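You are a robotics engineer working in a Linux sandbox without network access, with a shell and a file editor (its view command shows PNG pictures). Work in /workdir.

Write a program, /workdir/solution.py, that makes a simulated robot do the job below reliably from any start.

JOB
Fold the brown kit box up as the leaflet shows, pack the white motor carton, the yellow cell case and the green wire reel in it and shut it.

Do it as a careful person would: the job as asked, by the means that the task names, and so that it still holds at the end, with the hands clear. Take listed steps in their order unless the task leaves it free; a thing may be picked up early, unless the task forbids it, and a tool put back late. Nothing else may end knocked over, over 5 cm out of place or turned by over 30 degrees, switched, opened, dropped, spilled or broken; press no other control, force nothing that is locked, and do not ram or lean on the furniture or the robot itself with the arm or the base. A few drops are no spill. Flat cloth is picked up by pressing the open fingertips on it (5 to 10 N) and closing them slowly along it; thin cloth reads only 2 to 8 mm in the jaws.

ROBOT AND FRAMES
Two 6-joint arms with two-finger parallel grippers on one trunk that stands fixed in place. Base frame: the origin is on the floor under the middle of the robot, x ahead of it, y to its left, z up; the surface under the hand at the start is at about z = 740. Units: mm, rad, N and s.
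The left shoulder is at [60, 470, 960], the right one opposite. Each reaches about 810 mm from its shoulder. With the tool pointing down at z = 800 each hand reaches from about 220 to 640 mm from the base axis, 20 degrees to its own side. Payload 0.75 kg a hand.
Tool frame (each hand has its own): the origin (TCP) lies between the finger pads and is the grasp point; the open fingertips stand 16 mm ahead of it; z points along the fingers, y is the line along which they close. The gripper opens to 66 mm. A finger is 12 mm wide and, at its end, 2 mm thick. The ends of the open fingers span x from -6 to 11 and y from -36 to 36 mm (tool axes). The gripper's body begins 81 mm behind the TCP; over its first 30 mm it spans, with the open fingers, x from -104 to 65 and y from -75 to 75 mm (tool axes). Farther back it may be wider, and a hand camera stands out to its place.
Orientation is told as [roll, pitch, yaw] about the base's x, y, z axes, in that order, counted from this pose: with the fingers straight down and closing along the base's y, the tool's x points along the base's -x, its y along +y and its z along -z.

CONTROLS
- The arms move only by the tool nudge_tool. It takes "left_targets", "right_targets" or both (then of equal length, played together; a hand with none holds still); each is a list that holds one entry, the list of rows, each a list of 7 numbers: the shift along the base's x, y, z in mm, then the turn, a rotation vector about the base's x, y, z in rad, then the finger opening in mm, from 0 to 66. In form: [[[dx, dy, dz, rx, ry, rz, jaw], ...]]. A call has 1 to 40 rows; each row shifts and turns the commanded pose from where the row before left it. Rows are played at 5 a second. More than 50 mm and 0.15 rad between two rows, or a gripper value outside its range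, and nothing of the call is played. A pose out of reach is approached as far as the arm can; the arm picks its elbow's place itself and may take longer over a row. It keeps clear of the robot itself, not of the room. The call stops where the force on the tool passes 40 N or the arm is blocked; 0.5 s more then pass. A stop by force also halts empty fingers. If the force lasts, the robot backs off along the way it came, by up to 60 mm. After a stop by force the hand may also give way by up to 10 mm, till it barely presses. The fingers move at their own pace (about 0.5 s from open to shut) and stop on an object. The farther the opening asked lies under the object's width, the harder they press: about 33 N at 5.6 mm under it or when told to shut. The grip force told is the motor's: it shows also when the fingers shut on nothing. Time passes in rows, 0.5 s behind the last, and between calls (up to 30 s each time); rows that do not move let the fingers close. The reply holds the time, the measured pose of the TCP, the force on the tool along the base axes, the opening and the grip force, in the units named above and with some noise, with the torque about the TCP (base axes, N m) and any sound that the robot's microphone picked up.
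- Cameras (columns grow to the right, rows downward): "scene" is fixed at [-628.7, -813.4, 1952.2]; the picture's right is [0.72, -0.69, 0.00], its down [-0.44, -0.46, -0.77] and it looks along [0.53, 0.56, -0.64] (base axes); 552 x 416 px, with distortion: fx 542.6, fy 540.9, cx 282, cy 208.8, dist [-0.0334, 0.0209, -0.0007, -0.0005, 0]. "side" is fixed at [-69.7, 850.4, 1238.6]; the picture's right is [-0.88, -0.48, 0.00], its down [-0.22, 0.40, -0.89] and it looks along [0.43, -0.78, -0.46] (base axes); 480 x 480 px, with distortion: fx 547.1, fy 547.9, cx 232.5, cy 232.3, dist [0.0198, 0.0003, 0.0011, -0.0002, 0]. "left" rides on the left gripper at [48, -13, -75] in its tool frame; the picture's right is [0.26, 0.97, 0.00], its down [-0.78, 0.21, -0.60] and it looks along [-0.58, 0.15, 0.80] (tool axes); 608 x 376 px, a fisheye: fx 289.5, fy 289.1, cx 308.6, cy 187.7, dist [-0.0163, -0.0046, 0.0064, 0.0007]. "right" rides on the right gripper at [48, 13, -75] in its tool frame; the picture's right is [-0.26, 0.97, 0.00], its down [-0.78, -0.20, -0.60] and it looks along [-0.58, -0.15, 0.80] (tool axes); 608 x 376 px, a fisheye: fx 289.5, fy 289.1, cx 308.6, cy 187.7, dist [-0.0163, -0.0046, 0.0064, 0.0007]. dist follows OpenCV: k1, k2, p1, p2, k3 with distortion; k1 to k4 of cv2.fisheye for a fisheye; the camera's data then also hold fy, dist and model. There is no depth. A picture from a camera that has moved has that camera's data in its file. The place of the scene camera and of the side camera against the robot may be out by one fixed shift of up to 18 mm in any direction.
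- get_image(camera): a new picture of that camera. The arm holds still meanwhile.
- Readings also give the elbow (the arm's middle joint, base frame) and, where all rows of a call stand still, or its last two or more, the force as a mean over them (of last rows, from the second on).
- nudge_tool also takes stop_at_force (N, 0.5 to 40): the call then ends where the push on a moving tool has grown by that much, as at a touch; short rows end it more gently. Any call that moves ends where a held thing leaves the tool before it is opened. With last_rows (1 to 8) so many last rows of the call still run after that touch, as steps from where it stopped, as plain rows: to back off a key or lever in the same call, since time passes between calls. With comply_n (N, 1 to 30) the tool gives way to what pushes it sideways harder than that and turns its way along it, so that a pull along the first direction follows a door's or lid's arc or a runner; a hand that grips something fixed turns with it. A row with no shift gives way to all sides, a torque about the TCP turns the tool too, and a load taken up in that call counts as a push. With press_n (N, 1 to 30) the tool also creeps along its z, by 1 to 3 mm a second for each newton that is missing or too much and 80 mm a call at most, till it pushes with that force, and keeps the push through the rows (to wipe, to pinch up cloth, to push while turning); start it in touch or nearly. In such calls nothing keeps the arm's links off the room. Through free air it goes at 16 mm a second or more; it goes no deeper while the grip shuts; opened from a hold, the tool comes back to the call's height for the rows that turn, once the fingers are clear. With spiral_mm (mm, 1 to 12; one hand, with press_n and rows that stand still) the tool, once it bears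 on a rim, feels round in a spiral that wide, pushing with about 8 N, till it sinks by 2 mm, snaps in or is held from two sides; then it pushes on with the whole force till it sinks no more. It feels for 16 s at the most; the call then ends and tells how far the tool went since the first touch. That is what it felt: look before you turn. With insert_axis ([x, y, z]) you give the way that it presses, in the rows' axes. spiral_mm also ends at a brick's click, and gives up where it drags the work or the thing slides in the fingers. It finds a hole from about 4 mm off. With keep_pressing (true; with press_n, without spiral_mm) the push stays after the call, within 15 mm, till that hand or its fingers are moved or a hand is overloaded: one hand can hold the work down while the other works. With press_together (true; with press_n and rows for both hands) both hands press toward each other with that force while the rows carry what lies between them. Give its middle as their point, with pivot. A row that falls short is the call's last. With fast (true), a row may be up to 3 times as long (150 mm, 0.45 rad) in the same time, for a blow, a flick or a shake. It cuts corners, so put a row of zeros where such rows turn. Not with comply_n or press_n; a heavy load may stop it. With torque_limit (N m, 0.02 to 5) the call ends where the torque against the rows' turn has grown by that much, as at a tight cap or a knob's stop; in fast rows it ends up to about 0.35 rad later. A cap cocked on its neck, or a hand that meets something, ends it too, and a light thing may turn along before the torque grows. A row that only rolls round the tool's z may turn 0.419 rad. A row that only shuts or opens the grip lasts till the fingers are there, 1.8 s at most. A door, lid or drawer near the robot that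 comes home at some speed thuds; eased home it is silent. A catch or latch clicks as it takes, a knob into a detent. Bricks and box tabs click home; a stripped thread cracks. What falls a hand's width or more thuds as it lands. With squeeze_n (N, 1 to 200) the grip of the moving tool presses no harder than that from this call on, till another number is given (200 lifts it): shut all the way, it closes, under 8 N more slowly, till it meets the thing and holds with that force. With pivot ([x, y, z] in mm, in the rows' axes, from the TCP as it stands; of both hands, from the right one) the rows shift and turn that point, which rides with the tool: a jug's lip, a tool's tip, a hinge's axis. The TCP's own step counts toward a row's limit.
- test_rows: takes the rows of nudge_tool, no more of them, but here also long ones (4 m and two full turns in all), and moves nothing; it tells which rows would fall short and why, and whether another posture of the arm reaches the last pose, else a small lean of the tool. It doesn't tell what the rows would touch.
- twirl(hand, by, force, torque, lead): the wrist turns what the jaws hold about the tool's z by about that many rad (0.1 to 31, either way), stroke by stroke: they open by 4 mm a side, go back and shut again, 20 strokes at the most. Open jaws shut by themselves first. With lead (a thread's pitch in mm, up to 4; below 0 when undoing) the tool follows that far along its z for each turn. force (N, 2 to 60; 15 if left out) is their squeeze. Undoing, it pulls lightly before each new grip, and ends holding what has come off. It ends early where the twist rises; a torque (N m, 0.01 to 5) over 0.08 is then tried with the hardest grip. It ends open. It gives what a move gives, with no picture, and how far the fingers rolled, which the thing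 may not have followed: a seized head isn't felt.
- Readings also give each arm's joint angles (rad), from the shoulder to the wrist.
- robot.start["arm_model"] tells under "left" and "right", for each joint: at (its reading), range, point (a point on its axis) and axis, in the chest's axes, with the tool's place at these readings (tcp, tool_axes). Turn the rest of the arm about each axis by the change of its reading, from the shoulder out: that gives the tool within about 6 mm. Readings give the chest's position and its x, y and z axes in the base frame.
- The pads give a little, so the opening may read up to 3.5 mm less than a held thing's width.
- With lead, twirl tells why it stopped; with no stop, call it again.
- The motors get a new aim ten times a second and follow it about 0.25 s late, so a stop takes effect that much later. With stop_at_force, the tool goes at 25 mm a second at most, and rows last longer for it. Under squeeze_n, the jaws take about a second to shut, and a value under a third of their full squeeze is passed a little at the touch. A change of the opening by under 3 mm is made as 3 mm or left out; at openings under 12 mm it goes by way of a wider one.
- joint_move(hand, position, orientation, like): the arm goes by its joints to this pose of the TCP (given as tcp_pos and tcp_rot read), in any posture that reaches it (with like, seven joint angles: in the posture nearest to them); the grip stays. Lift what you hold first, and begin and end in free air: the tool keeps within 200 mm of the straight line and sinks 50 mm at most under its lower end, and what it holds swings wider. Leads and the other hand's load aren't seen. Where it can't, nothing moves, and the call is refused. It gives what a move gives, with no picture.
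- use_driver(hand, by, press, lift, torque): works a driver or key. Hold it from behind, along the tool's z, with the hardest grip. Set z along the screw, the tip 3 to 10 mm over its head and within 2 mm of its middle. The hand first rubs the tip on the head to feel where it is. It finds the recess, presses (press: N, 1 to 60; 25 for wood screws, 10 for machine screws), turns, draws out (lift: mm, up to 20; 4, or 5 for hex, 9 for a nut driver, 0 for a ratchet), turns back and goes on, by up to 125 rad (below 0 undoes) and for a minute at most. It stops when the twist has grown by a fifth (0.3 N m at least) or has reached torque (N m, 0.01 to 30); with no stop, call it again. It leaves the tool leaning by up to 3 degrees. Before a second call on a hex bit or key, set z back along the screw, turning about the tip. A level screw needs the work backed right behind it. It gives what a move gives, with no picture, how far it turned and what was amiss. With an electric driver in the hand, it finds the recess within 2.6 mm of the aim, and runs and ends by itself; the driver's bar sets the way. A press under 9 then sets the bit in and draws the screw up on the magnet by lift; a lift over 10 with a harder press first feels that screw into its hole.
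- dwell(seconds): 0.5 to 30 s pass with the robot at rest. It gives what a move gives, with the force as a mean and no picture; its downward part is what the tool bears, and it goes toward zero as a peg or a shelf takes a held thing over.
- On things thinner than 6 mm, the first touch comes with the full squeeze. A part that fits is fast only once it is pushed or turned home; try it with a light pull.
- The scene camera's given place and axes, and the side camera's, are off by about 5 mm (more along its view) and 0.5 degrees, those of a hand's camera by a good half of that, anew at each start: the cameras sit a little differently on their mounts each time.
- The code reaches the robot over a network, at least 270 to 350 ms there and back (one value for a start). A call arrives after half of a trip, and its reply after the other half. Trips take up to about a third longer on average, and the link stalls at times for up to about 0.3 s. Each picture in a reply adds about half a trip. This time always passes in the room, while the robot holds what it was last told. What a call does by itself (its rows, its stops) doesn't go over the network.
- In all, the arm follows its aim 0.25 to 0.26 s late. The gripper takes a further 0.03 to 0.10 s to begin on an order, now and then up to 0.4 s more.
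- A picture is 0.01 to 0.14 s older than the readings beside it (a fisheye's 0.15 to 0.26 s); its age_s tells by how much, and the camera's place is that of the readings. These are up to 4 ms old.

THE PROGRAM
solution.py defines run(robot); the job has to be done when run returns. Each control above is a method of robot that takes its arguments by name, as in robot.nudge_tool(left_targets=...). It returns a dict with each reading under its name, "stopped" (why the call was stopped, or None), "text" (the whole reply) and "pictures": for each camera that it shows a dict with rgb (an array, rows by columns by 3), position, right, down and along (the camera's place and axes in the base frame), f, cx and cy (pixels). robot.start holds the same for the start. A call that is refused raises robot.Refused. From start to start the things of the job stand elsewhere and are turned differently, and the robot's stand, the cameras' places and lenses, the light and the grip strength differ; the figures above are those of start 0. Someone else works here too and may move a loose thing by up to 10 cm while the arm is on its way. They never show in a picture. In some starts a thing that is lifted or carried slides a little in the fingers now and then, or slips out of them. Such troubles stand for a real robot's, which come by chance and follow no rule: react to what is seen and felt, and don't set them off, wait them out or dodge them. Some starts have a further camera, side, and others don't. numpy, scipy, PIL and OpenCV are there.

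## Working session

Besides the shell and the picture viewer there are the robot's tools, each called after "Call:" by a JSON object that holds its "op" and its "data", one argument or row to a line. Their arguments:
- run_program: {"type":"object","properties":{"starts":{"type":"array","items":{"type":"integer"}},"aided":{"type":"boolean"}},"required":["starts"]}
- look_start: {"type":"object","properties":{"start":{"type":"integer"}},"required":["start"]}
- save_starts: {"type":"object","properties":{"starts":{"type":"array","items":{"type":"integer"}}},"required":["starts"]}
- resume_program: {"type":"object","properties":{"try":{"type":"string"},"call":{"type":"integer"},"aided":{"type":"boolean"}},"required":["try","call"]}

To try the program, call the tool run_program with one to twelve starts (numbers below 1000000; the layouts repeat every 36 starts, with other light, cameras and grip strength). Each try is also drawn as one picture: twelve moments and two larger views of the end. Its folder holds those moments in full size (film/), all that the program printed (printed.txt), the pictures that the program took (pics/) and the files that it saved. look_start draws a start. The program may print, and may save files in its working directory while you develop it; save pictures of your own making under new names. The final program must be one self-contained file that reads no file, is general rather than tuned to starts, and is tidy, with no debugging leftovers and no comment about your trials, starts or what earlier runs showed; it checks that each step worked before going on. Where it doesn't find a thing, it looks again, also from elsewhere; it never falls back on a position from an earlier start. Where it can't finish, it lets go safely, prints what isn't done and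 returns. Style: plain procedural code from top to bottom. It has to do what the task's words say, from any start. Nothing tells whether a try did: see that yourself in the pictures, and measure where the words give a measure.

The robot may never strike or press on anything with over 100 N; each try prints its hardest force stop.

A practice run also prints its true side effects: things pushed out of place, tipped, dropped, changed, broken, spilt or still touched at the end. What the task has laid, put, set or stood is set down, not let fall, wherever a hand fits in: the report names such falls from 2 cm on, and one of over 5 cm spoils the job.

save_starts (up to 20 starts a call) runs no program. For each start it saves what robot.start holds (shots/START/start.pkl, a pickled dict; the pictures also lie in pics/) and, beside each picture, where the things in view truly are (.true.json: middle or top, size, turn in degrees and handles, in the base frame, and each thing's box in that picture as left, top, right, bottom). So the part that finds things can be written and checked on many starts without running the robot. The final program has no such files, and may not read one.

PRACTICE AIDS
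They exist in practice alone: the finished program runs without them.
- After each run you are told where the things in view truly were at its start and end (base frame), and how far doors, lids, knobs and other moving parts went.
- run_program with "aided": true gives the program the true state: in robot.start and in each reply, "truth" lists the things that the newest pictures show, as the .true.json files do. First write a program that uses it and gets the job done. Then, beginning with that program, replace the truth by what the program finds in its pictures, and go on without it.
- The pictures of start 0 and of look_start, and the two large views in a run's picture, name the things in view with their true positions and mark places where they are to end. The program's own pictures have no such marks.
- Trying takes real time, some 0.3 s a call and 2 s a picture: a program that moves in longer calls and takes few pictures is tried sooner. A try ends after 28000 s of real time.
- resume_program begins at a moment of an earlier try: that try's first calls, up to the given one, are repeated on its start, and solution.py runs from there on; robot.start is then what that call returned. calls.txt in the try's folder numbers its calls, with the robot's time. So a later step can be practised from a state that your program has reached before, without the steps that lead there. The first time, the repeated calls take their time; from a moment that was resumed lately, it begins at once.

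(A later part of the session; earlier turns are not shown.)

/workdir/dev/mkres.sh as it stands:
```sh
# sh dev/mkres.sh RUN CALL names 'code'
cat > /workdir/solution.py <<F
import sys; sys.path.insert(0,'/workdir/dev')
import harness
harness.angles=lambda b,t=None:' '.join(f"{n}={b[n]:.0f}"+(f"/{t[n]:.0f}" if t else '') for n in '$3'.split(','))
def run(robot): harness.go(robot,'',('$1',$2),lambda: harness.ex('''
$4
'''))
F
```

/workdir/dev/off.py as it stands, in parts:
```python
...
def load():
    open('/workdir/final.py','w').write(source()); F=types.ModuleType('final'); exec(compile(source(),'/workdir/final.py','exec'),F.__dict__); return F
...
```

Call:
{"op": "resume_program", "data": {
  "try": "157_start118",
  "call": 25,
  "aided": true
}}

```text
start 118: the program ran to its end; ended at 94 s after 25 calls; force stops 0; side effects: none; picture: runs/191_start118/film.png
truly, at the start (base frame, mm): brown kit box middle [461.0, 8.0, 741.0], turned 154.0 degrees; white motor carton middle [537.0, 289.0, 755.0], turned 47.0 degrees; brown kit box inside top [460.0, 7.0, 743.0], turned 154.0 degrees; yellow cell case middle [412.0, -428.0, 751.0], turned 173.0 degrees; green wire reel middle [292.0, 293.0, 754.0], turned -179.0 degrees; brown kit box right lid wing middle [268.0, -153.0, 741.0], turned to 0.0 degrees (shut 90.0, open 0.0); brown kit box lid middle [360.0, -195.0, 741.0], turned to 0.0 degrees (shut 90.0, open 0.0); brown kit box back wall middle [409.0, -96.0, 741.0], turned to -0.0 degrees (shut 90.0, open 0.0); brown kit box right back ear middle [310.0, -46.0, 741.0], turned to 0.0 degrees (shut 90.0, open 0.0); brown kit box right front ear middle [414.0, 163.0, 741.0], turned to -0.0 degrees (shut 90.0, open 0.0);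 brown kit box lid flap middle [313.0, -291.0, 741.0], turned to 0.0 degrees (shut 90.0, open 0.0); brown kit box left lid wing middle [449.0, -243.0, 741.0], turned to 0.0 degrees (shut 90.0, open 0.0); brown kit box right side middle [361.0, 58.0, 741.0], turned to 0.0 degrees (shut 90.0, open 0.0); brown kit box left back ear middle [509.0, -145.0, 741.0], turned to 0.0 degrees (shut 90.0, open 0.0); brown kit box wall top middle [525.0, 137.0, 741.0], turned to -0.0 degrees (shut 90.0, open 0.0); brown kit box front wall middle [513.0, 112.0, 741.0], turned to -0.0 degrees (shut 90.0, open 0.0)
truly, at the end (base frame, mm): brown kit box middle [461.0, 8.0, 741.0], turned 154.0 degrees; white motor carton middle [537.0, 289.0, 755.0], turned 47.0 degrees; brown kit box inside top [460.0, 7.0, 743.0], turned 154.0 degrees; yellow cell case middle [412.0, -428.0, 751.0], turned 173.0 degrees; green wire reel middle [292.0, 293.0, 754.0], turned -179.0 degrees; brown kit box right lid wing middle [268.0, -153.0, 741.0], turned to 0.0 degrees (shut 90.0, open 0.0); brown kit box lid middle [360.0, -195.0, 741.0], turned to 0.0 degrees (shut 90.0, open 0.0); brown kit box right back ear middle [310.0, -46.0, 741.0], turned to 0.0 degrees (shut 90.0, open 0.0); brown kit box back wall middle [409.0, -96.0, 741.0], turned to -0.0 degrees (shut 90.0, open 0.0); brown kit box lid flap middle [313.0, -291.0, 741.0], turned to 0.0 degrees (shut 90.0, open 0.0); brown kit box left lid wing middle [449.0, -243.0, 741.0], turned to 0.0 degrees (shut 90.0, open 0.0); brown kit box left back ear middle [509.0, -145.0, 741.0], turned to 0.0 degrees (shut 90.0, open 0.0); brown kit box right side middle [361.0, 58.0, 741.0], turned to 0.0 degrees (shut 90.0, open 0.0); brown kit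 box right front ear middle [414.0, 163.0, 741.0], turned to -0.0 degrees (shut 90.0, open 0.0); brown kit box left side middle [561.0, -41.0, 741.0], turned to 0.0 degrees (shut 90.0, open 0.0); brown kit box inner wall middle [537.0, 162.0, 741.0], turned to 0.0 degrees (shut 90.0, open 0.0)
truly, parts that move: brown kit box right lid wing turns from 90 (shut) to 0 (open) degrees: 0 at the start, 0 to 0 on the way, 0 at the end; brown kit box lid turns from 90 (shut) to 0 (open) degrees: 0 at the start, 0 to 0 on the way, 0 at the end; brown kit box back wall turns from 90 (shut) to 0 (open) degrees: -0 at the start, -0 to -0 on the way, -0 at the end; brown kit box right back ear turns from 90 (shut) to 0 (open) degrees: 0 at the start, 0 to 0 on the way, 0 at the end; brown kit box right front ear turns from 90 (shut) to 0 (open) degrees: -0 at the start, -0 to -0 on the way, -0 at the end; brown kit box lid flap turns from 90 (shut) to 0 (open) degrees: 0 at the start, 0 to 0 on the way, 0 at the end; brown kit box left lid wing turns from 90 (shut) to 0 (open) degrees: 0 at the start, 0 to 0 on the way, 0 at the end; brown kit box right side turns from 90 (shut) to 0 (open) degrees: 0 at the start, 0 to 0 on the way, 0 at the end
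sliding the box into place: a pose is out of reach
trouble the wing- panel is not between the fingers
```

```bash
cd /workdir; cp cand_185.py solution.py; head -3 runs/157_start118/calls.txt; wc -l runs/157_start118/calls.txt; grep -v " go " $(ls -d runs/* | tail -1)/log.txt | sed 's/r\[[^]]*\]//g' | cut -c1-170 | tail -20
```

```text
1 0.2 s test_rows
2 2.1 s nudge_tool
3 2.5 s get_image
703 runs/157_start118/calls.txt
655 take_wall:1154 TEST left hand would fall short: row 4, 5, 6, 7, 8, 9, 10, 11, 12, 13, 14, 15, 16, 17, 18, 19, 20 (row 4: joint 2 at its end (1 is at the shoulder); sh
test says every row is in reach
679 pinch_wing:1206 r [-51.5 173.8 139.3] d[0.5 -0.6 1.8]  F[0 2 -4] g0.0  
TROUBLE the wing- panel is not between the fingers
wall 56 t 94.0
```

```bash
cd /workdir; sed -n 650,657p runs/157_start118/calls.txt; sh dev/mkres.sh 157 654 back,lid,flap "LINK['lever']=1.14; bring_to(LID_WORK,7); fold_lid_flap(1); look('back','flap')"
```

```text
650 1195.2 s get_image
651 1195.8 s test_rows
652 1198.0 s nudge_tool
653 1198.3 s get_image
654 1198.8 s get_image
655 1221.5 s test_rows
656 1226.7 s nudge_tool
657 1227.0 s test_rows
```

Call:
{"op": "resume_program", "data": {
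  "try": "157_start118",
  "call": 654,
  "aided": true
}}

```text
start 118: the program ran to its end; ended at 1283 s after 49 calls; force stops 0; side effects: none; picture: runs/192_start118/film.png
truly, at the start (base frame, mm): brown kit box middle [461.0, 8.0, 741.0], turned 154.0 degrees; white motor carton middle [537.0, 289.0, 755.0], turned 47.0 degrees; brown kit box inside top [460.0, 7.0, 743.0], turned 154.0 degrees; yellow cell case middle [412.0, -428.0, 751.0], turned 173.0 degrees; green wire reel middle [292.0, 293.0, 754.0], turned -179.0 degrees; brown kit box right lid wing middle [268.0, -153.0, 741.0], turned to 0.0 degrees (shut 90.0, open 0.0); brown kit box lid middle [360.0, -195.0, 741.0], turned to 0.0 degrees (shut 90.0, open 0.0); brown kit box back wall middle [409.0, -96.0, 741.0], turned to -0.0 degrees (shut 90.0, open 0.0); brown kit box right back ear middle [310.0, -46.0, 741.0], turned to 0.0 degrees (shut 90.0, open 0.0); brown kit box right front ear middle [414.0, 163.0, 741.0], turned to -0.0 degrees (shut 90.0, open 0.0); brown kit box lid flap middle [313.0, -291.0, 741.0], turned to 0.0 degrees (shut 90.0, open 0.0); brown kit box left lid wing middle [449.0, -243.0, 741.0], turned to 0.0 degrees (shut 90.0, open 0.0); brown kit box right side middle [361.0, 58.0, 741.0], turned to 0.0 degrees (shut 90.0, open 0.0); brown kit box left back ear middle [509.0, -145.0, 741.0], turned to 0.0 degrees (shut 90.0, open 0.0); brown kit box wall top middle [525.0, 137.0, 741.0], turned to -0.0 degrees (shut 90.0, open 0.0); brown kit box front wall middle [513.0, 112.0, 741.0], turned to -0.0 degrees (shut 90.0, open 0.0)
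truly, at the end (base frame, mm): brown kit box middle [430.0, -17.0, 741.0], turned 115.0 degrees; white motor carton middle [531.0, 371.0, 755.0], turned 0.0 degrees; brown kit box inside top [429.0, -17.0, 743.0], turned 115.0 degrees; yellow cell case middle [412.0, -428.0, 751.0], turned 173.0 degrees; green wire reel middle [308.0, 371.0, 754.0], turned -164.0 degrees; brown kit box left lid wing middle [312.0, -182.0, 850.0], turned to 0.4 degrees (shut 90.0, open 0.0); brown kit box lid flap middle [247.0, -101.0, 927.0], turned to 101.5 degrees (shut 90.0, open 0.0); brown kit box lid middle [271.0, -90.0, 847.0], turned to 17.2 degrees (shut 90.0, open 0.0); brown kit box left back ear middle [374.0, -107.0, 765.0], turned to 88.1 degrees (shut 90.0, open 0.0); brown kit box left side middle [466.0, -95.0, 766.0], turned to 91.4 degrees (shut 90.0, open 0.0); brown kit box right side middle [394.0, 62.0, 766.0], turned to 91.2 degrees (shut 90.0, open 0.0); brown kit box right front ear middle [487.0, 72.0, 765.0], turned to 89.6 degrees (shut 90.0, open 0.0); brown kit box back wall middle [330.0, -63.0, 758.0], turned to 40.7 degrees (shut 90.0, open 0.0); brown kit box right lid wing middle [247.0, -4.0, 859.0], turned to 73.0 degrees (shut 90.0, open 0.0); brown kit box wall top middle [511.0, 21.0, 791.0], turned to 87.4 degrees (shut 90.0, open 0.0); brown kit box left front ear middle [534.0, -31.0, 765.0], turned to 89.6 degrees (shut 90.0, open 0.0)
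truly, parts that move: brown kit box right lid wing turns from 90 (shut) to 0 (open) degrees: 0 at the start, 0 to 128.9 on the way, 73 at the end; brown kit box lid turns from 90 (shut) to 0 (open) degrees: 0 at the start, -1.1 to 39.3 on the way, 17.2 at the end; brown kit box back wall turns from 90 (shut) to 0 (open) degrees: -0 at the start, -2.2 to 46.9 on the way, 40.7 at the end; brown kit box right back ear turns from 90 (shut) to 0 (open) degrees: 0 at the start, -74 to 153.6 on the way, 87.7 at the end; brown kit box right front ear turns from 90 (shut) to 0 (open) degrees: -0 at the start, -74 to 154.2 on the way, 89.6 at the end; brown kit box lid flap turns from 90 (shut) to 0 (open) degrees: 0 at the start, 0 to 172 on the way, 101.5 at the end; brown kit box left lid wing turns from 90 (shut) to 0 (open) degrees: 0 at the start, 0 to 0.4 on the way, 0.4 at the end; brown kit box right side turns from 90 (shut) to 0 (open) degrees: 0 at the start, 0 to 159.6 on the way, 91.2 at the end
```

```bash
cd /workdir; cp cand_185.py solution.py; grep -v " go " $(ls -d runs/* | tail -1)/log.txt | sed 's/r\[[^]]*\]//g' | cut -c1-170 | tail -10
```

```text
674 pinch_wing:1206 r [-51.1 174.6 137.5] d[0.9 -2.9 1.7]  F[1 2 -1] g1.9  
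678 push:1240 l [-45.4 198.3 200.4] d[-1.4 -0.8 7.1]  F[-1 2 5] g38.9 | r [-51.4 175.1 140.0] d[0.6 -2.4 4.1]  F[1 -5 -7] g2.2  
680 push:1240 l [-28.2 190.8 169.2] d[-2.2 1.7 5.6]  F[-5 1 1] g8.5 | r [-51.9 175.1 138.5] d[0.1 -2.4 2.7]  F[-1 1 -0] g1.9 stopped in row 17 (left hand): the held thing
682 push:1240 l [-27.5 191.3 167.1] d[-1.5 2.3 3.5]  F[-3 2 4] g5.9 | r [-51.6 176.5 136.9] d[0.4 -1.0 1.1]  F[1 -4 2] g1.9  
685 fold_lid_flap:1266 l [-42.8 206.7 231.5] d[1.2 -0.3 -2.8]  F[-1 0 -5] g65.9  
687 fold_lid_flap:1267 r [-146.5 178.2 135.7] d[1.5 0.7 -0.2]  F[3 5 2] g56.2  
689 fold_lid_flap:1269 l [-43.5 206.6 303.2] d[0.5 -0.4 -1.1]  F[13 -5 -4] g65.9  
691 fold_lid_flap:1269 r [-147.7 178.7 204.8] d[0.3 1.2 -1.0]  F[1 2 -5] g56.2  
703 LOOK ('back', 'flap') [430.2 -16.6 114.7] err [-5.5 0.7 0.5] back=40/41 lid=19/17 flap=97/102
wall 435 t 1281.5
```

```bash
cd /workdir; (cd dev; python -c "import off; off.load()"); cp final.py solution.py; cp final.py cand_193.py; mkdir -p dev/src_cand193; cp src/p*.py dev/src_cand193/; python -c "import ast;ast.parse(open('solution.py').read())"; awk 'length>120' solution.py; diff cand_185.py solution.py
```

```text
1244a1245,1248
>     def resistance(out, front):
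>         """The flap pushes back only beyond the angle it rests at; pushing sooner would carry the finger off it."""
>         return np.interp(np.degrees(np.arctan2(front, out)) - np.clip(BOX['flap'], 0, 60), [-8, 8, 20], [0, 3, 4])
> 
1246,1247c1250,1251
<     arc = [(out * lever, front * lever, jaw, force) for out, front, jaw, force in (
<         (27, -4, 0, 0), (26, 4, 10, 3), (23, 10, 20, 4), (19, 15, 28, 4), (10, 20, 36, 4), (0, 23, 38, 4))]
---
>     arc = [(out * lever, front * lever, jaw, resistance(out, front))
>            for out, front, jaw in ((27, -4, 0), (26, 4, 10), (23, 10, 20), (19, 15, 28), (10, 20, 36), (0, 23, 38))]
1568c1572
<     fold(LID_WORK, 'folding the flap', lambda: BOX['flap'] > 86, fold_lid_flap, ['back', 'flap'])
---
>     fold(LID_WORK, 'folding the flap', lambda: BOX['flap'] > 86, fold_lid_flap, ['back', 'flap'], 6)
```

Call:
{"op": "run_program", "data": {
  "starts": [162,163,164,165,166,167,168,169,170,171,172,173]
}}

```text
start 162: the program ran to its end; ended at 1381 s after 709 calls; force stops 1, the hardest at 40 N; side effects: none; picture: runs/193_start162/film.png
truly, at the start (base frame, mm): brown kit box middle [417.0, 59.0, 741.0], turned 147.0 degrees; white motor carton middle [591.0, 256.0, 755.0], turned 127.0 degrees; brown kit box inside top [416.0, 58.0, 743.0], turned 147.0 degrees; yellow cell case middle [433.0, -476.0, 751.0], turned 100.0 degrees; green wire reel middle [323.0, 306.0, 754.0], turned 72.0 degrees; brown kit box right front ear middle [389.0, 218.0, 741.0], turned to -0.0 degrees (shut 90.0, open 0.0); brown kit box right side middle [324.0, 120.0, 741.0], turned to 0.0 degrees (shut 90.0, open 0.0); brown kit box back wall middle [353.0, -38.0, 741.0], turned to -0.0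 degrees (shut 90.0, open 0.0); brown kit box front wall middle [481.0, 156.0, 741.0], turned to -0.0 degrees (shut 90.0, open 0.0); brown kit box lid middle [292.0, -131.0, 741.0], turned to 0.0 degrees (shut 90.0, open 0.0); brown kit box wall top middle [496.0, 180.0, 741.0], turned to -0.0 degrees (shut 90.0, open 0.0); brown kit box inner wall middle [511.0, 202.0, 741.0], turned to 0.0 degrees (shut 90.0, open 0.0); brown kit box left back ear middle [446.0, -99.0, 741.0], turned to 0.0 degrees (shut 90.0, open 0.0); brown kit box left lid wing middle [375.0, -189.0, 741.0], turned to 0.0 degrees (shut 90.0, open 0.0); brown kit box right back ear middle [261.0, 23.0, 741.0], turned to 0.0 degrees (shut 90.0, open 0.0); brown kit box right lid wing middle [206.0, -78.0, 741.0], turned to 0.0 degrees (shut 90.0, open 0.0)
truly, at the end (base frame, mm): brown kit box middle [464.0, 16.0, 741.0], turned 90.0 degrees; white motor carton middle [481.0, 48.0, 758.0], turned -1.0 degrees; brown kit box inside top [462.0, 16.0, 743.0], turned 90.0 degrees; yellow cell case middle [480.0, -17.0, 754.0], turned 180.0 degrees; green wire reel middle [410.0, 18.0, 757.0], turned 85.0 degrees; brown kit box right side middle [464.0, 102.0, 766.0], turned to 90.6 degrees (shut 90.0, open 0.0); brown kit box right lid wing middle [462.0, 98.0, 768.0], turned to 88.0 degrees (shut 90.0, open 0.0); brown kit box left side middle [463.0, -70.0, 766.0], turned to 91.3 degrees (shut 90.0, open 0.0); brown kit box left lid wing middle [461.0, -67.0, 768.0], turned to 88.1 degrees (shut 90.0, open 0.0); brown kit box left back ear middle [375.0, -42.0, 765.0], turned to 89.6 degrees (shut 90.0, open 0.0); brown kit box right front ear middle [552.0, 72.0, 766.0], turned to 89.6 degrees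 (shut 90.0, open 0.0); brown kit box lid middle [459.0, 16.0, 788.0], turned to 92.0 degrees (shut 90.0, open 0.0); brown kit box left front ear middle [552.0, -42.0, 765.0], turned to 89.6 degrees (shut 90.0, open 0.0); brown kit box back wall middle [372.0, 16.0, 766.0], turned to 89.9 degrees (shut 90.0, open 0.0); brown kit box wall top middle [552.0, 15.0, 791.0], turned to 89.1 degrees (shut 90.0, open 0.0); brown kit box lid flap middle [541.0, 15.0, 765.0], turned to 98.1 degrees (shut 90.0, open 0.0)
truly, parts that move: brown kit box right front ear turns from 90 (shut) to 0 (open) degrees: -0 at the start, -74.4 to 154.9 on the way, 89.6 at the end; brown kit box right side turns from 90 (shut) to 0 (open) degrees: 0 at the start, 0 to 159.7 on the way, 90.6 at the end; brown kit box back wall turns from 90 (shut) to 0 (open) degrees: -0 at the start, -2.3 to 90.5 on the way, 89.9 at the end; brown kit box front wall turns from 90 (shut) to 0 (open) degrees: -0 at the start, -6.8 to 90.7 on the way, 89.4 at the end; brown kit box lid turns from 90 (shut) to 0 (open) degrees: 0 at the start, -1.2 to 92.1 on the way, 92 at the end; brown kit box wall top turns from 90 (shut) to 0 (open) degrees: -0 at the start, -0.1 to 92 on the way, 89.1 at the end; brown kit box inner wall turns from 90 (shut) to 0 (open) degrees: 0 at the start, 0 to 139.4 on the way, 90 at the end; brown kit box left back ear turns from 90 (shut) to 0 (open) degrees: 0 at the start, -75.7 to 154.4 on the way, 89.6 at the end
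moving the wire reel aside: the wire reel is not in the fingers
folding the side+ panel: stopped in row 17 (left hand): the force on the tool passed its limit at 40 N (the readings are from after the stop); the commanded pose is now the measured one
The box is folded, packed and shut.

start 163: the program ran to its end; ended at 1345 s after 725 calls; force stops 0; side effects: none; picture: runs/193_start163/film.png
truly, at the start (base frame, mm): brown kit box middle [347.0, 132.0, 741.0], turned -177.0 degrees; white motor carton middle [327.0, 372.0, 755.0], turned 163.0 degrees; brown kit box inside top [347.0, 130.0, 743.0], turned -177.0 degrees; yellow cell case middle [319.0, -289.0, 751.0], turned 30.0 degrees; green wire reel middle [347.0, 499.0, 754.0], turned 62.0 degrees; brown kit box right back ear middle [241.0, 11.0, 741.0], turned to 0.0 degrees (shut 90.0, open 0.0); brown kit box back wall middle [352.0, 16.0, 741.0], turned to -0.0 degrees (shut 90.0, open 0.0); brown kit box right lid wing middle [257.0, -103.0, 741.0], turned to 0.0 degrees (shut 90.0, open 0.0); brown kit box inner wall middle [339.0, 303.0, 741.0], turned to 0.0 degrees (shut 90.0, open 0.0); brown kit box lid middle [358.0, -95.0, 741.0], turned to 0.0 degrees (shut 90.0, open 0.0); brown kit box wall top middle [340.0, 276.0, 741.0], turned to -0.0 degrees (shut 90.0, open 0.0); brown kit box right front ear middle [230.0, 244.0, 741.0], turned to -0.0 degrees (shut 90.0, open 0.0); brown kit box front wall middle [341.0, 248.0, 741.0], turned to -0.0 degrees (shut 90.0, open 0.0); brown kit box right side middle [236.0, 126.0, 741.0], turned to 0.0 degrees (shut 90.0, open 0.0); brown kit box left back ear middle [463.0, 21.0, 741.0], turned to 0.0 degrees (shut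 90.0, open 0.0); brown kit box left lid wing middle [459.0, -94.0, 741.0], turned to 0.0 degrees (shut 90.0, open 0.0)
truly, at the end (base frame, mm): brown kit box middle [463.0, 16.0, 741.0], turned 91.0 degrees; white motor carton middle [478.0, 47.0, 758.0], turned 1.0 degrees; brown kit box inside top [461.0, 16.0, 743.0], turned 91.0 degrees; yellow cell case middle [480.0, -15.0, 754.0], turned -179.0 degrees; green wire reel middle [407.0, 16.0, 757.0], turned 62.0 degrees; brown kit box right lid wing middle [459.0, 99.0, 769.0], turned to 88.0 degrees (shut 90.0, open 0.0); brown kit box right side middle [462.0, 103.0, 766.0], turned to 90.5 degrees (shut 90.0, open 0.0); brown kit box left lid wing middle [462.0, -66.0, 769.0], turned to 88.1 degrees (shut 90.0, open 0.0); brown kit box left side middle [465.0, -70.0, 766.0], turned to 91.3 degrees (shut 90.0, open 0.0); brown kit box right back ear middle [374.0, 74.0, 766.0], turned to 89.6 degrees (shut 90.0, open 0.0); brown kit box left back ear middle [376.0, -44.0, 765.0], turned to 89.6 degrees (shut 90.0, open 0.0); brown kit box right front ear middle [551.0, 75.0, 766.0], turned to 89.6 degrees (shut 90.0, open 0.0); brown kit box lid middle [458.0, 16.0, 788.0], turned to 91.9 degrees (shut 90.0, open 0.0); brown kit box left front ear middle [552.0, -39.0, 765.0], turned to 89.6 degrees (shut 90.0, open 0.0); brown kit box back wall middle [371.0, 15.0, 766.0], turned to 89.6 degrees (shut 90.0, open 0.0); brown kit box wall top middle [552.0, 18.0, 791.0], turned to 89.6 degrees (shut 90.0, open 0.0)
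truly, parts that move: brown kit box right back ear turns from 90 (shut) to 0 (open) degrees: 0 at the start, -75.3 to 154.7 on the way, 89.6 at the end; brown kit box back wall turns from 90 (shut) to 0 (open) degrees: -0 at the start, -2.3 to 90.5 on the way, 89.6 at the end; brown kit box right lid wing turns from 90 (shut) to 0 (open) degrees: 0 at the start, 0 to 128.4 on the way, 88 at the end; brown kit box inner wall turns from 90 (shut) to 0 (open) degrees: 0 at the start, 0 to 139.8 on the way, 89.6 at the end; brown kit box lid turns from 90 (shut) to 0 (open) degrees: 0 at the start, -1.2 to 92 on the way, 91.9 at the end; brown kit box wall top turns from 90 (shut) to 0 (open) degrees: -0 at the start, -0.1 to 94.9 on the way, 89.6 at the end; brown kit box right front ear turns from 90 (shut) to 0 (open) degrees: -0 at the start, -75.3 to 154.6 on the way, 89.6 at the end; brown kit box front wall turns from 90 (shut) to 0 (open) degrees: -0 at the start, -5 to 90.7 on the way, 89.4 at the end
moving the motor carton aside: the motor carton is not in the fingers
folding the side- panel: the side- panel slipped from the fingers
The box is folded, packed and shut.

start 164: the program ran to its end; ended at 1391 s after 741 calls; force stops 1, the hardest at 40 N; side effects: none; picture: runs/193_start164/film.png
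truly, at the start (base frame, mm): brown kit box middle [470.0, 195.0, 741.0], turned 156.0 degrees; white motor carton middle [656.0, 337.0, 755.0], turned 106.0 degrees; brown kit box inside top [469.0, 194.0, 743.0], turned 156.0 degrees; yellow cell case middle [459.0, -307.0, 751.0], turned -147.0 degrees; green wire reel middle [365.0, 370.0, 754.0], turned -65.0 degrees; brown kit box right front ear middle [417.0, 348.0, 741.0], turned to -0.0 degrees (shut 90.0, open 0.0); brown kit box lid middle [377.0, -12.0, 741.0], turned to 0.0 degrees (shut 90.0, open 0.0); brown kit box lid flap middle [333.0, -109.0, 741.0], turned to 0.0 degrees (shut 90.0, open 0.0); brown kit box right lid wing middle [283.0, 26.0, 741.0], turned to 0.0 degrees (shut 90.0, open 0.0); brown kit box left lid wing middle [468.0, -57.0, 741.0], turned to 0.0 degrees (shut 90.0, open 0.0); brown kit box inner wall middle [540.0, 352.0, 741.0], turned to 0.0 degrees (shut 90.0, open 0.0); brown kit box wall top middle [529.0, 327.0, 741.0], turned to -0.0 degrees (shut 90.0, open 0.0); brown kit box right side middle [368.0, 241.0, 741.0], turned to 0.0 degrees (shut 90.0, open 0.0); brown kit box front wall middle [517.0, 301.0, 741.0], turned to -0.0 degrees (shut 90.0, open 0.0); brown kit box back wall middle [422.0, 89.0, 741.0], turned to -0.0 degrees (shut 90.0, open 0.0); brown kit box right back ear middle [321.0, 135.0, 741.0], turned to 0.0 degrees (shut 90.0, open 0.0)
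truly, at the end (base frame, mm): brown kit box middle [459.0, 13.0, 741.0], turned 92.0 degrees; white motor carton middle [477.0, 47.0, 758.0], turned 2.0 degrees; brown kit box inside top [457.0, 13.0, 743.0], turned 92.0 degrees; yellow cell case middle [480.0, -18.0, 754.0], turned -177.0 degrees; green wire reel middle [408.0, 11.0, 757.0], turned -48.0 degrees; brown kit box right lid wing middle [453.0, 96.0, 769.0], turned to 87.9 degrees (shut 90.0, open 0.0); brown kit box right side middle [455.0, 100.0, 766.0], turned to 90.5 degrees (shut 90.0, open 0.0); brown kit box left lid wing middle [460.0, -69.0, 769.0], turned to 88.1 degrees (shut 90.0, open 0.0); brown kit box left side middle [462.0, -72.0, 766.0], turned to 91.3 degrees (shut 90.0, open 0.0); brown kit box left back ear middle [373.0, -49.0, 765.0], turned to 89.6 degrees (shut 90.0, open 0.0); brown kit box lid middle [454.0, 13.0, 788.0], turned to 91.8 degrees (shut 90.0, open 0.0); brown kit box left front ear middle [549.0, -39.0, 765.0], turned to 89.6 degrees (shut 90.0, open 0.0); brown kit box back wall middle [367.0, 10.0, 766.0], turned to 89.9 degrees (shut 90.0, open 0.0); brown kit box wall top middle [547.0, 17.0, 791.0], turned to 90.5 degrees (shut 90.0, open 0.0); brown kit box lid flap middle [536.0, 17.0, 765.0], turned to 99.0 degrees (shut 90.0, open 0.0); brown kit box inner wall middle [543.0, 17.0, 766.0], turned to 88.7 degrees (shut 90.0, open 0.0)
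truly, parts that move: brown kit box right front ear turns from 90 (shut) to 0 (open) degrees: -0 at the start, -76.6 to 154.3 on the way, 89.6 at the end; brown kit box lid turns from 90 (shut) to 0 (open) degrees: 0 at the start, -1.2 to 91.9 on the way, 91.8 at the end; brown kit box lid flap turns from 90 (shut) to 0 (open) degrees: 0 at the start, 0 to 168.7 on the way, 99 at the end; brown kit box right lid wing turns from 90 (shut) to 0 (open) degrees: 0 at the start, 0 to 129.1 on the way, 87.9 at the end; brown kit box left lid wing turns from 90 (shut) to 0 (open) degrees: 0 at the start, 0 to 128.8 on the way, 88.1 at the end; brown kit box inner wall turns from 90 (shut) to 0 (open) degrees: 0 at the start, 0 to 139.8 on the way, 88.7 at the end; brown kit box wall top turns from 90 (shut) to 0 (open) degrees: -0 at the start, -0.1 to 95.2 on the way, 90.5 at the end; brown kit box right side turns from 90 (shut) to 0 (open) degrees: 0 at the start, 0 to 160.4 on the way, 90.5 at the end
folding the side- panel: stopped in row 26 (right hand): the force on the tool passed its limit at 40 N (the readings are from after the stop); the commanded pose is now the measured one
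The box is folded, packed and shut.

start 165: the program ran to its end; ended at 1214 s after 635 calls; force stops 0; side effects: none; picture: runs/193_start165/film.png
truly, at the start (base frame, mm): brown kit box middle [381.0, 94.0, 741.0], turned -173.0 degrees; white motor carton middle [355.0, 332.0, 755.0], turned 76.0 degrees; brown kit box inside top [381.0, 92.0, 743.0], turned -173.0 degrees; yellow cell case middle [362.0, -436.0, 751.0], turned -22.0 degrees; green wire reel middle [326.0, 450.0, 754.0], turned -23.0 degrees; brown kit box back wall middle [394.0, -22.0, 741.0], turned to -0.0 degrees (shut 90.0, open 0.0); brown kit box right back ear middle [284.0, -34.0, 741.0], turned to 0.0 degrees (shut 90.0, open 0.0); brown kit box inner wall middle [361.0, 264.0, 741.0], turned to 0.0 degrees (shut 90.0, open 0.0); brown kit box wall top middle [364.0, 237.0, 741.0], turned to -0.0 degrees (shut 90.0, open 0.0); brown kit box lid middle [407.0, -132.0, 741.0], turned to 0.0 degrees (shut 90.0, open 0.0); brown kit box front wall middle [367.0, 209.0, 741.0], turned to -0.0 degrees (shut 90.0, open 0.0); brown kit box right lid wing middle [307.0, -147.0, 741.0], turned to 0.0 degrees (shut 90.0, open 0.0); brown kit box right side middle [270.0, 81.0, 741.0], turned to 0.0 degrees (shut 90.0, open 0.0); brown kit box left back ear middle [504.0, -8.0, 741.0], turned to 0.0 degrees (shut 90.0, open 0.0); brown kit box right front ear middle [257.0, 197.0, 741.0], turned to -0.0 degrees (shut 90.0, open 0.0); brown kit box left front ear middle [477.0, 223.0, 741.0], turned to -0.0 degrees (shut 90.0, open 0.0)
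truly, at the end (base frame, mm): brown kit box middle [462.0, 13.0, 741.0], turned 90.0 degrees; white motor carton middle [481.0, 46.0, 758.0], turned 0.0 degrees; brown kit box inside top [460.0, 13.0, 743.0], turned 90.0 degrees; yellow cell case middle [479.0, -20.0, 754.0], turned -180.0 degrees; green wire reel middle [408.0, 14.0, 757.0], turned -21.0 degrees; brown kit box right lid wing middle [459.0, 95.0, 769.0], turned to 87.9 degrees (shut 90.0, open 0.0); brown kit box right side middle [461.0, 99.0, 766.0], turned to 90.4 degrees (shut 90.0, open 0.0); brown kit box left lid wing middle [460.0, -70.0, 769.0], turned to 88.1 degrees (shut 90.0, open 0.0); brown kit box left side middle [462.0, -73.0, 766.0], turned to 91.3 degrees (shut 90.0, open 0.0); brown kit box left back ear middle [374.0, -46.0, 765.0], turned to 89.6 degrees (shut 90.0, open 0.0); brown kit box right front ear middle [550.0, 70.0, 766.0], turned to 89.6 degrees (shut 90.0, open 0.0); brown kit box lid middle [457.0, 13.0, 788.0], turned to 91.9 degrees (shut 90.0, open 0.0); brown kit box left front ear middle [551.0, -44.0, 765.0], turned to 89.6 degrees (shut 90.0, open 0.0); brown kit box back wall middle [370.0, 12.0, 766.0], turned to 89.8 degrees (shut 90.0, open 0.0); brown kit box wall top middle [550.0, 13.0, 790.0], turned to 90.6 degrees (shut 90.0, open 0.0); brown kit box lid flap middle [539.0, 13.0, 766.0], turned to 98.6 degrees (shut 90.0, open 0.0)
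truly, parts that move: brown kit box back wall turns from 90 (shut) to 0 (open) degrees: -0 at the start, -2.2 to 90.5 on the way, 89.8 at the end; brown kit box right back ear turns from 90 (shut) to 0 (open) degrees: 0 at the start, -76.7 to 154.6 on the way, 89.6 at the end; brown kit box inner wall turns from 90 (shut) to 0 (open) degrees: 0 at the start, 0 to 139.2 on the way, 88.5 at the end; brown kit box wall top turns from 90 (shut) to 0 (open) degrees: -0 at the start, -0.1 to 95 on the way, 90.6 at the end; brown kit box lid turns from 90 (shut) to 0 (open) degrees: 0 at the start, -1.1 to 92 on the way, 91.9 at the end; brown kit box front wall turns from 90 (shut) to 0 (open) degrees: -0 at the start, -7 to 90.7 on the way, 89.4 at the end; brown kit box right lid wing turns from 90 (shut) to 0 (open) degrees: 0 at the start, 0 to 129.2 on the way, 87.9 at the end; brown kit box right side turns from 90 (shut) to 0 (open) degrees: 0 at the start, 0 to 160.4 on the way, 90.4 at the end
The box is folded, packed and shut.

start 166: the program ran to its end; ended at 1306 s after 665 calls; force stops 0; side effects: none; picture: runs/193_start166/film.png
truly, at the start (base frame, mm): brown kit box middle [459.0, 155.0, 741.0], turned -173.0 degrees; white motor carton middle [367.0, 404.0, 755.0], turned 84.0 degrees; brown kit box inside top [459.0, 153.0, 743.0], turned -173.0 degrees; yellow cell case middle [476.0, -411.0, 751.0], turned 143.0 degrees; green wire reel middle [454.0, 404.0, 754.0], turned 111.0 degrees; brown kit box right back ear middle [364.0, 26.0, 741.0], turned to 0.0 degrees (shut 90.0, open 0.0); brown kit box right front ear middle [334.0, 257.0, 741.0], turned to -0.0 degrees (shut 90.0, open 0.0); brown kit box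 right lid wing middle [388.0, -87.0, 741.0], turned to 0.0 degrees (shut 90.0, open 0.0); brown kit box inner wall middle [437.0, 325.0, 741.0], turned to 0.0 degrees (shut 90.0, open 0.0); brown kit box wall top middle [440.0, 298.0, 741.0], turned to -0.0 degrees (shut 90.0, open 0.0); brown kit box front wall middle [444.0, 270.0, 741.0], turned to -0.0 degrees (shut 90.0, open 0.0); brown kit box right side middle [349.0, 141.0, 741.0], turned to 0.0 degrees (shut 90.0, open 0.0); brown kit box back wall middle [474.0, 40.0, 741.0], turned to -0.0 degrees (shut 90.0, open 0.0); brown kit box lid middle [488.0, -70.0, 741.0], turned to 0.0 degrees (shut 90.0, open 0.0); brown kit box left front ear middle [554.0, 286.0, 741.0], turned to -0.0 degrees (shut 90.0, open 0.0); brown kit box lid flap middle [502.0, -176.0, 741.0], turned to 0.0 degrees (shut 90.0, open 0.0)
truly, at the end (base frame, mm): brown kit box middle [467.0, 13.0, 741.0], turned 90.0 degrees; white motor carton middle [483.0, 45.0, 758.0], turned 0.0 degrees; brown kit box inside top [465.0, 13.0, 743.0], turned 90.0 degrees; yellow cell case middle [485.0, -19.0, 754.0], turned 180.0 degrees; green wire reel middle [414.0, 14.0, 757.0], turned 126.0 degrees; brown kit box right lid wing middle [465.0, 96.0, 769.0], turned to 88.0 degrees (shut 90.0, open 0.0); brown kit box right side middle [467.0, 99.0, 766.0], turned to 90.6 degrees (shut 90.0, open 0.0); brown kit box left lid wing middle [464.0, -70.0, 769.0], turned to 88.1 degrees (shut 90.0, open 0.0); brown kit box left side middle [467.0, -73.0, 766.0], turned to 91.3 degrees (shut 90.0, open 0.0); brown kit box right back ear middle [379.0, 72.0, 766.0], turned to 89.6 degrees (shut 90.0, open 0.0); brown kit box left back ear middle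 [378.0, -45.0, 765.0], turned to 89.6 degrees (shut 90.0, open 0.0); brown kit box right front ear middle [556.0, 70.0, 766.0], turned to 89.6 degrees (shut 90.0, open 0.0); brown kit box lid middle [462.0, 13.0, 788.0], turned to 91.8 degrees (shut 90.0, open 0.0); brown kit box left front ear middle [555.0, -44.0, 765.0], turned to 89.6 degrees (shut 90.0, open 0.0); brown kit box back wall middle [375.0, 13.0, 766.0], turned to 89.9 degrees (shut 90.0, open 0.0); brown kit box wall top middle [556.0, 13.0, 791.0], turned to 86.6 degrees (shut 90.0, open 0.0)
truly, parts that move: brown kit box right back ear turns from 90 (shut) to 0 (open) degrees: 0 at the start, -68.2 to 154.1 on the way, 89.6 at the end; brown kit box right front ear turns from 90 (shut) to 0 (open) degrees: -0 at the start, -68.3 to 154.4 on the way, 89.6 at the end; brown kit box right lid wing turns from 90 (shut) to 0 (open) degrees: 0 at the start, 0 to 129.8 on the way, 88 at the end; brown kit box inner wall turns from 90 (shut) to 0 (open) degrees: 0 at the start, 0 to 140.6 on the way, 92.5 at the end; brown kit box wall top turns from 90 (shut) to 0 (open) degrees: -0 at the start, -0.1 to 90 on the way, 86.6 at the end; brown kit box front wall turns from 90 (shut) to 0 (open) degrees: -0 at the start, -6.2 to 90.7 on the way, 89.4 at the end; brown kit box right side turns from 90 (shut) to 0 (open) degrees: 0 at the start, 0 to 157.8 on the way, 90.6 at the end; brown kit box back wall turns from 90 (shut) to 0 (open) degrees: -0 at the start, -2.2 to 90.5 on the way, 89.9 at the end
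folding the side+ panel: the side+ panel slipped from the fingers
The box is folded, packed and shut.

start 167: the program ran to its end; ended at 1293 s after 685 calls; force stops 0; side effects: none; picture: runs/193_start167/film.png
truly, at the start (base frame, mm): brown kit box middle [421.0, 124.0, 741.0], turned 159.0 degrees; white motor carton middle [525.0, 350.0, 755.0], turned 141.0 degrees; brown kit box inside top [420.0, 123.0, 743.0], turned 159.0 degrees; yellow cell case middle [407.0, -469.0, 751.0], turned -96.0 degrees; green wire reel middle [288.0, 405.0, 754.0], turned 58.0 degrees; brown kit box lid middle [339.0, -88.0, 741.0], turned to 0.0 degrees (shut 90.0, open 0.0); brown kit box back wall middle [379.0, 16.0, 741.0], turned to -0.0 degrees (shut 90.0, open 0.0); brown kit box right lid wing middle [243.0, -54.0, 741.0], turned to 0.0 degrees (shut 90.0, open 0.0); brown kit box left lid wing middle [432.0, -127.0, 741.0], turned to 0.0 degrees (shut 90.0, open 0.0); brown kit box lid flap middle [300.0, -187.0, 741.0], turned to 0.0 degrees (shut 90.0, open 0.0); brown kit box right back ear middle [276.0, 56.0, 741.0], turned to 0.0 degrees (shut 90.0, open 0.0); brown kit box left back ear middle [482.0, -24.0, 741.0], turned to 0.0 degrees (shut 90.0, open 0.0); brown kit box right side middle [317.0, 164.0, 741.0], turned to 0.0 degrees (shut 90.0, open 0.0); brown kit box left side middle [524.0, 84.0, 741.0], turned to 0.0 degrees (shut 90.0, open 0.0); brown kit box right front ear middle [360.0, 274.0, 741.0], turned to -0.0 degrees (shut 90.0, open 0.0); brown kit box front wall middle [463.0, 233.0, 741.0], turned to -0.0 degrees (shut 90.0, open 0.0)
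truly, at the end (base frame, mm): brown kit box middle [451.0, 23.0, 741.0], turned 91.0 degrees; white motor carton middle [470.0, 56.0, 758.0], turned 1.0 degrees; brown kit box inside top [450.0, 23.0, 743.0], turned 91.0 degrees; yellow cell case middle [468.0, -11.0, 754.0], turned 180.0 degrees; green wire reel middle [396.0, 24.0, 757.0], turned 73.0 degrees; brown kit box right lid wing middle [448.0, 105.0, 769.0], turned to 88.0 degrees (shut 90.0, open 0.0); brown kit box right side middle [450.0, 109.0, 766.0], turned to 90.5 degrees (shut 90.0, open 0.0); brown kit box left lid wing middle [451.0, -60.0, 769.0], turned to 88.1 degrees (shut 90.0, open 0.0); brown kit box left side middle [453.0, -63.0, 766.0], turned to 91.3 degrees (shut 90.0, open 0.0); brown kit box right back ear middle [362.0, 80.0, 766.0], turned to 89.6 degrees (shut 90.0, open 0.0); brown kit box left back ear middle [364.0, -37.0, 765.0], turned to 89.6 degrees (shut 90.0, open 0.0); brown kit box right front ear middle [539.0, 81.0, 766.0], turned to 89.6 degrees (shut 90.0, open 0.0); brown kit box lid middle [446.0, 22.0, 788.0], turned to 91.8 degrees (shut 90.0, open 0.0); brown kit box left front ear middle [541.0, -33.0, 765.0], turned to 89.6 degrees (shut 90.0, open 0.0); brown kit box back wall middle [360.0, 21.0, 766.0], turned to 90.0 degrees (shut 90.0, open 0.0); brown kit box wall top middle [540.0, 24.0, 790.0], turned to 90.7 degrees (shut 90.0, open 0.0)
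truly, parts that move: brown kit box lid turns from 90 (shut) to 0 (open) degrees: 0 at the start, -1.2 to 91.8 on the way, 91.8 at the end; brown kit box back wall turns from 90 (shut) to 0 (open) degrees: -0 at the start, -2.3 to 90.5 on the way, 90 at the end; brown kit box right lid wing turns from 90 (shut) to 0 (open) degrees: 0 at the start, 0 to 129.6 on the way, 88 at the end; brown kit box left lid wing turns from 90 (shut) to 0 (open) degrees: 0 at the start, 0 to 127.9 on the way, 88.1 at the end; brown kit box lid flap turns from 90 (shut) to 0 (open) degrees: 0 at the start, 0 to 164.4 on the way, 95 at the end; brown kit box right back ear turns from 90 (shut) to 0 (open) degrees: 0 at the start, -74.2 to 154.6 on the way, 89.6 at the end; brown kit box left back ear turns from 90 (shut) to 0 (open) degrees: 0 at the start, -76.1 to 155.1 on the way, 89.6 at the end; brown kit box right side turns from 90 (shut) to 0 (open) degrees: 0 at the start, 0 to 159.6 on the way, 90.5 at the end
packing the motor carton: the motor carton is not in the fingers
The box is folded, packed and shut.

start 168: the program ran to its end; ended at 1194 s after 628 calls; force stops 0; side effects: none; picture: runs/193_start168/film.png
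truly, at the start (base frame, mm): brown kit box middle [381.0, 131.0, 741.0], turned -165.0 degrees; white motor carton middle [327.0, 343.0, 755.0], turned -169.0 degrees; brown kit box inside top [382.0, 130.0, 743.0], turned -165.0 degrees; yellow cell case middle [473.0, -378.0, 751.0], turned 140.0 degrees; green wire reel middle [435.0, 473.0, 754.0], turned -85.0 degrees; brown kit box right back ear middle [303.0, -9.0, 741.0], turned to 0.0 degrees (shut 90.0, open 0.0); brown kit box back wall middle [411.0, 19.0, 741.0], turned to 0.0 degrees (shut 90.0, open 0.0); brown kit box right lid wing middle [342.0, -117.0, 741.0], turned to 0.0 degrees (shut 90.0, open 0.0); brown kit box lid middle [439.0, -88.0, 741.0], turned to 0.0 degrees (shut 90.0, open 0.0); brown kit box right side middle [274.0, 103.0, 741.0], turned to 0.0 degrees (shut 90.0, open 0.0); brown kit box left back ear middle [518.0, 48.0, 741.0], turned to 0.0 degrees (shut 90.0, open 0.0); brown kit box left lid wing middle [538.0, -66.0, 741.0], turned to 0.0 degrees (shut 90.0, open 0.0); brown kit box lid flap middle [466.0, -191.0, 741.0], turned to 0.0 degrees (shut 90.0, open 0.0); brown kit box inner wall middle [337.0, 297.0, 741.0], turned to -0.0 degrees (shut 90.0, open 0.0); brown kit box wall top middle [344.0, 271.0, 741.0], turned to -0.0 degrees (shut 90.0, open 0.0); brown kit box left side middle [489.0, 160.0, 741.0], turned to 0.0 degrees (shut 90.0, open 0.0)
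truly, at the end (base frame, mm): brown kit box middle [456.0, 12.0, 741.0], turned 89.0 degrees; white motor carton middle [473.0, 44.0, 758.0], turned 0.0 degrees; brown kit box inside top [454.0, 12.0, 743.0], turned 89.0 degrees; yellow cell case middle [472.0, -20.0, 754.0], turned 179.0 degrees; green wire reel middle [401.0, 14.0, 757.0], turned -84.0 degrees; brown kit box right lid wing middle [454.0, 95.0, 769.0], turned to 87.9 degrees (shut 90.0, open 0.0); brown kit box right side middle [457.0, 98.0, 766.0], turned to 90.4 degrees (shut 90.0, open 0.0); brown kit box left lid wing middle [452.0, -71.0, 769.0], turned to 88.1 degrees (shut 90.0, open 0.0); brown kit box left side middle [455.0, -74.0, 766.0], turned to 91.3 degrees (shut 90.0, open 0.0); brown kit box right back ear middle [368.0, 72.0, 766.0], turned to 89.6 degrees (shut 90.0, open 0.0); brown kit box left back ear middle [367.0, -45.0, 765.0], turned to 89.6 degrees (shut 90.0, open 0.0); brown kit box right front ear middle [545.0, 68.0, 766.0], turned to 89.6 degrees (shut 90.0, open 0.0); brown kit box lid middle [451.0, 12.0, 788.0], turned to 91.8 degrees (shut 90.0, open 0.0); brown kit box left front ear middle [543.0, -46.0, 765.0], turned to 89.6 degrees (shut 90.0, open 0.0); brown kit box back wall middle [364.0, 13.0, 766.0], turned to 89.8 degrees (shut 90.0, open 0.0); brown kit box wall top middle [544.0, 11.0, 791.0], turned to 87.6 degrees (shut 90.0, open 0.0)
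truly, parts that move: brown kit box right back ear turns from 90 (shut) to 0 (open) degrees: 0 at the start, -73.4 to 154.6 on the way, 89.6 at the end; brown kit box back wall turns from 90 (shut) to 0 (open) degrees: 0 at the start, -2.3 to 90.5 on the way, 89.8 at the end; brown kit box right lid wing turns from 90 (shut) to 0 (open) degrees: 0 at the start, 0 to 129.6 on the way, 87.9 at the end; brown kit box lid turns from 90 (shut) to 0 (open) degrees: 0 at the start, -1.2 to 91.9 on the way, 91.8 at the end; brown kit box right side turns from 90 (shut) to 0 (open) degrees: 0 at the start, 0 to 159.4 on the way, 90.4 at the end; brown kit box left back ear turns from 90 (shut) to 0 (open) degrees: 0 at the start, -75.5 to 156.2 on the way, 89.6 at the end; brown kit box left lid wing turns from 90 (shut) to 0 (open) degrees: 0 at the start, 0 to 128.7 on the way, 88.1 at the end; brown kit box lid flap turns from 90 (shut) to 0 (open) degrees: 0 at the start, 0 to 164.7 on the way, 96.5 at the end
The box is folded, packed and shut.

start 169: the program ran to its end; ended at 1496 s after 810 calls; force stops 1, the hardest at 40 N; side effects: none; picture: runs/193_start169/film.png
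truly, at the start (base frame, mm): brown kit box middle [409.0, 84.0, 741.0], turned 158.0 degrees; white motor carton middle [381.0, 368.0, 755.0], turned 160.0 degrees; brown kit box inside top [408.0, 82.0, 743.0], turned 158.0 degrees; yellow cell case middle [359.0, -373.0, 751.0], turned 38.0 degrees; green wire reel middle [600.0, 307.0, 754.0], turned 99.0 degrees; brown kit box back wall middle [366.0, -25.0, 741.0], turned to -0.0 degrees (shut 90.0, open 0.0); brown kit box lid middle [326.0, -128.0, 741.0], turned to 0.0 degrees (shut 90.0, open 0.0); brown kit box right back ear middle [263.0, 17.0, 741.0], turned to 0.0 degrees (shut 90.0, open 0.0); brown kit box left back ear middle [470.0, -65.0, 741.0], turned to 0.0 degrees (shut 90.0, open 0.0); brown kit box right lid wing middle [230.0, -94.0, 741.0], turned to 0.0 degrees (shut 90.0, open 0.0); brown kit box left lid wing middle [418.0, -168.0, 741.0], turned to 0.0 degrees (shut 90.0, open 0.0); brown kit box inner wall middle [472.0, 243.0, 741.0], turned to 0.0 degrees (shut 90.0, open 0.0); brown kit box wall top middle [462.0, 218.0, 741.0], turned to -0.0 degrees (shut 90.0, open 0.0); brown kit box lid flap middle [286.0, -227.0, 741.0], turned to 0.0 degrees (shut 90.0, open 0.0); brown kit box right front ear middle [349.0, 234.0, 741.0], turned to -0.0 degrees (shut 90.0, open 0.0); brown kit box right side middle [306.0, 124.0, 741.0], turned to 0.0 degrees (shut 90.0, open 0.0)
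truly, at the end (base frame, mm): brown kit box middle [457.0, 19.0, 741.0], turned 90.0 degrees; white motor carton middle [476.0, 50.0, 758.0], turned 0.0 degrees; brown kit box inside top [456.0, 19.0, 743.0], turned 90.0 degrees; yellow cell case middle [475.0, -11.0, 754.0], turned -179.0 degrees; green wire reel middle [405.0, 19.0, 757.0], turned 128.0 degrees; brown kit box right side middle [457.0, 106.0, 766.0], turned to 90.4 degrees (shut 90.0, open 0.0); brown kit box right lid wing middle [455.0, 102.0, 768.0], turned to 87.9 degrees (shut 90.0, open 0.0); brown kit box left side middle [458.0, -66.0, 766.0], turned to 91.3 degrees (shut 90.0, open 0.0); brown kit box left lid wing middle [456.0, -63.0, 768.0], turned to 88.1 degrees (shut 90.0, open 0.0); brown kit box right back ear middle [369.0, 78.0, 766.0], turned to 89.7 degrees (shut 90.0, open 0.0); brown kit box left back ear middle [369.0, -40.0, 765.0], turned to 89.7 degrees (shut 90.0, open 0.0); brown kit box right front ear middle [545.0, 77.0, 766.0], turned to 89.6 degrees (shut 90.0, open 0.0); brown kit box lid middle [452.0, 19.0, 788.0], turned to 91.8 degrees (shut 90.0, open 0.0); brown kit box left front ear middle [546.0, -37.0, 765.0], turned to 89.6 degrees (shut 90.0, open 0.0); brown kit box back wall middle [366.0, 19.0, 766.0], turned to 90.2 degrees (shut 90.0, open 0.0); brown kit box wall top middle [546.0, 20.0, 790.0], turned to 90.6 degrees (shut 90.0, open 0.0)
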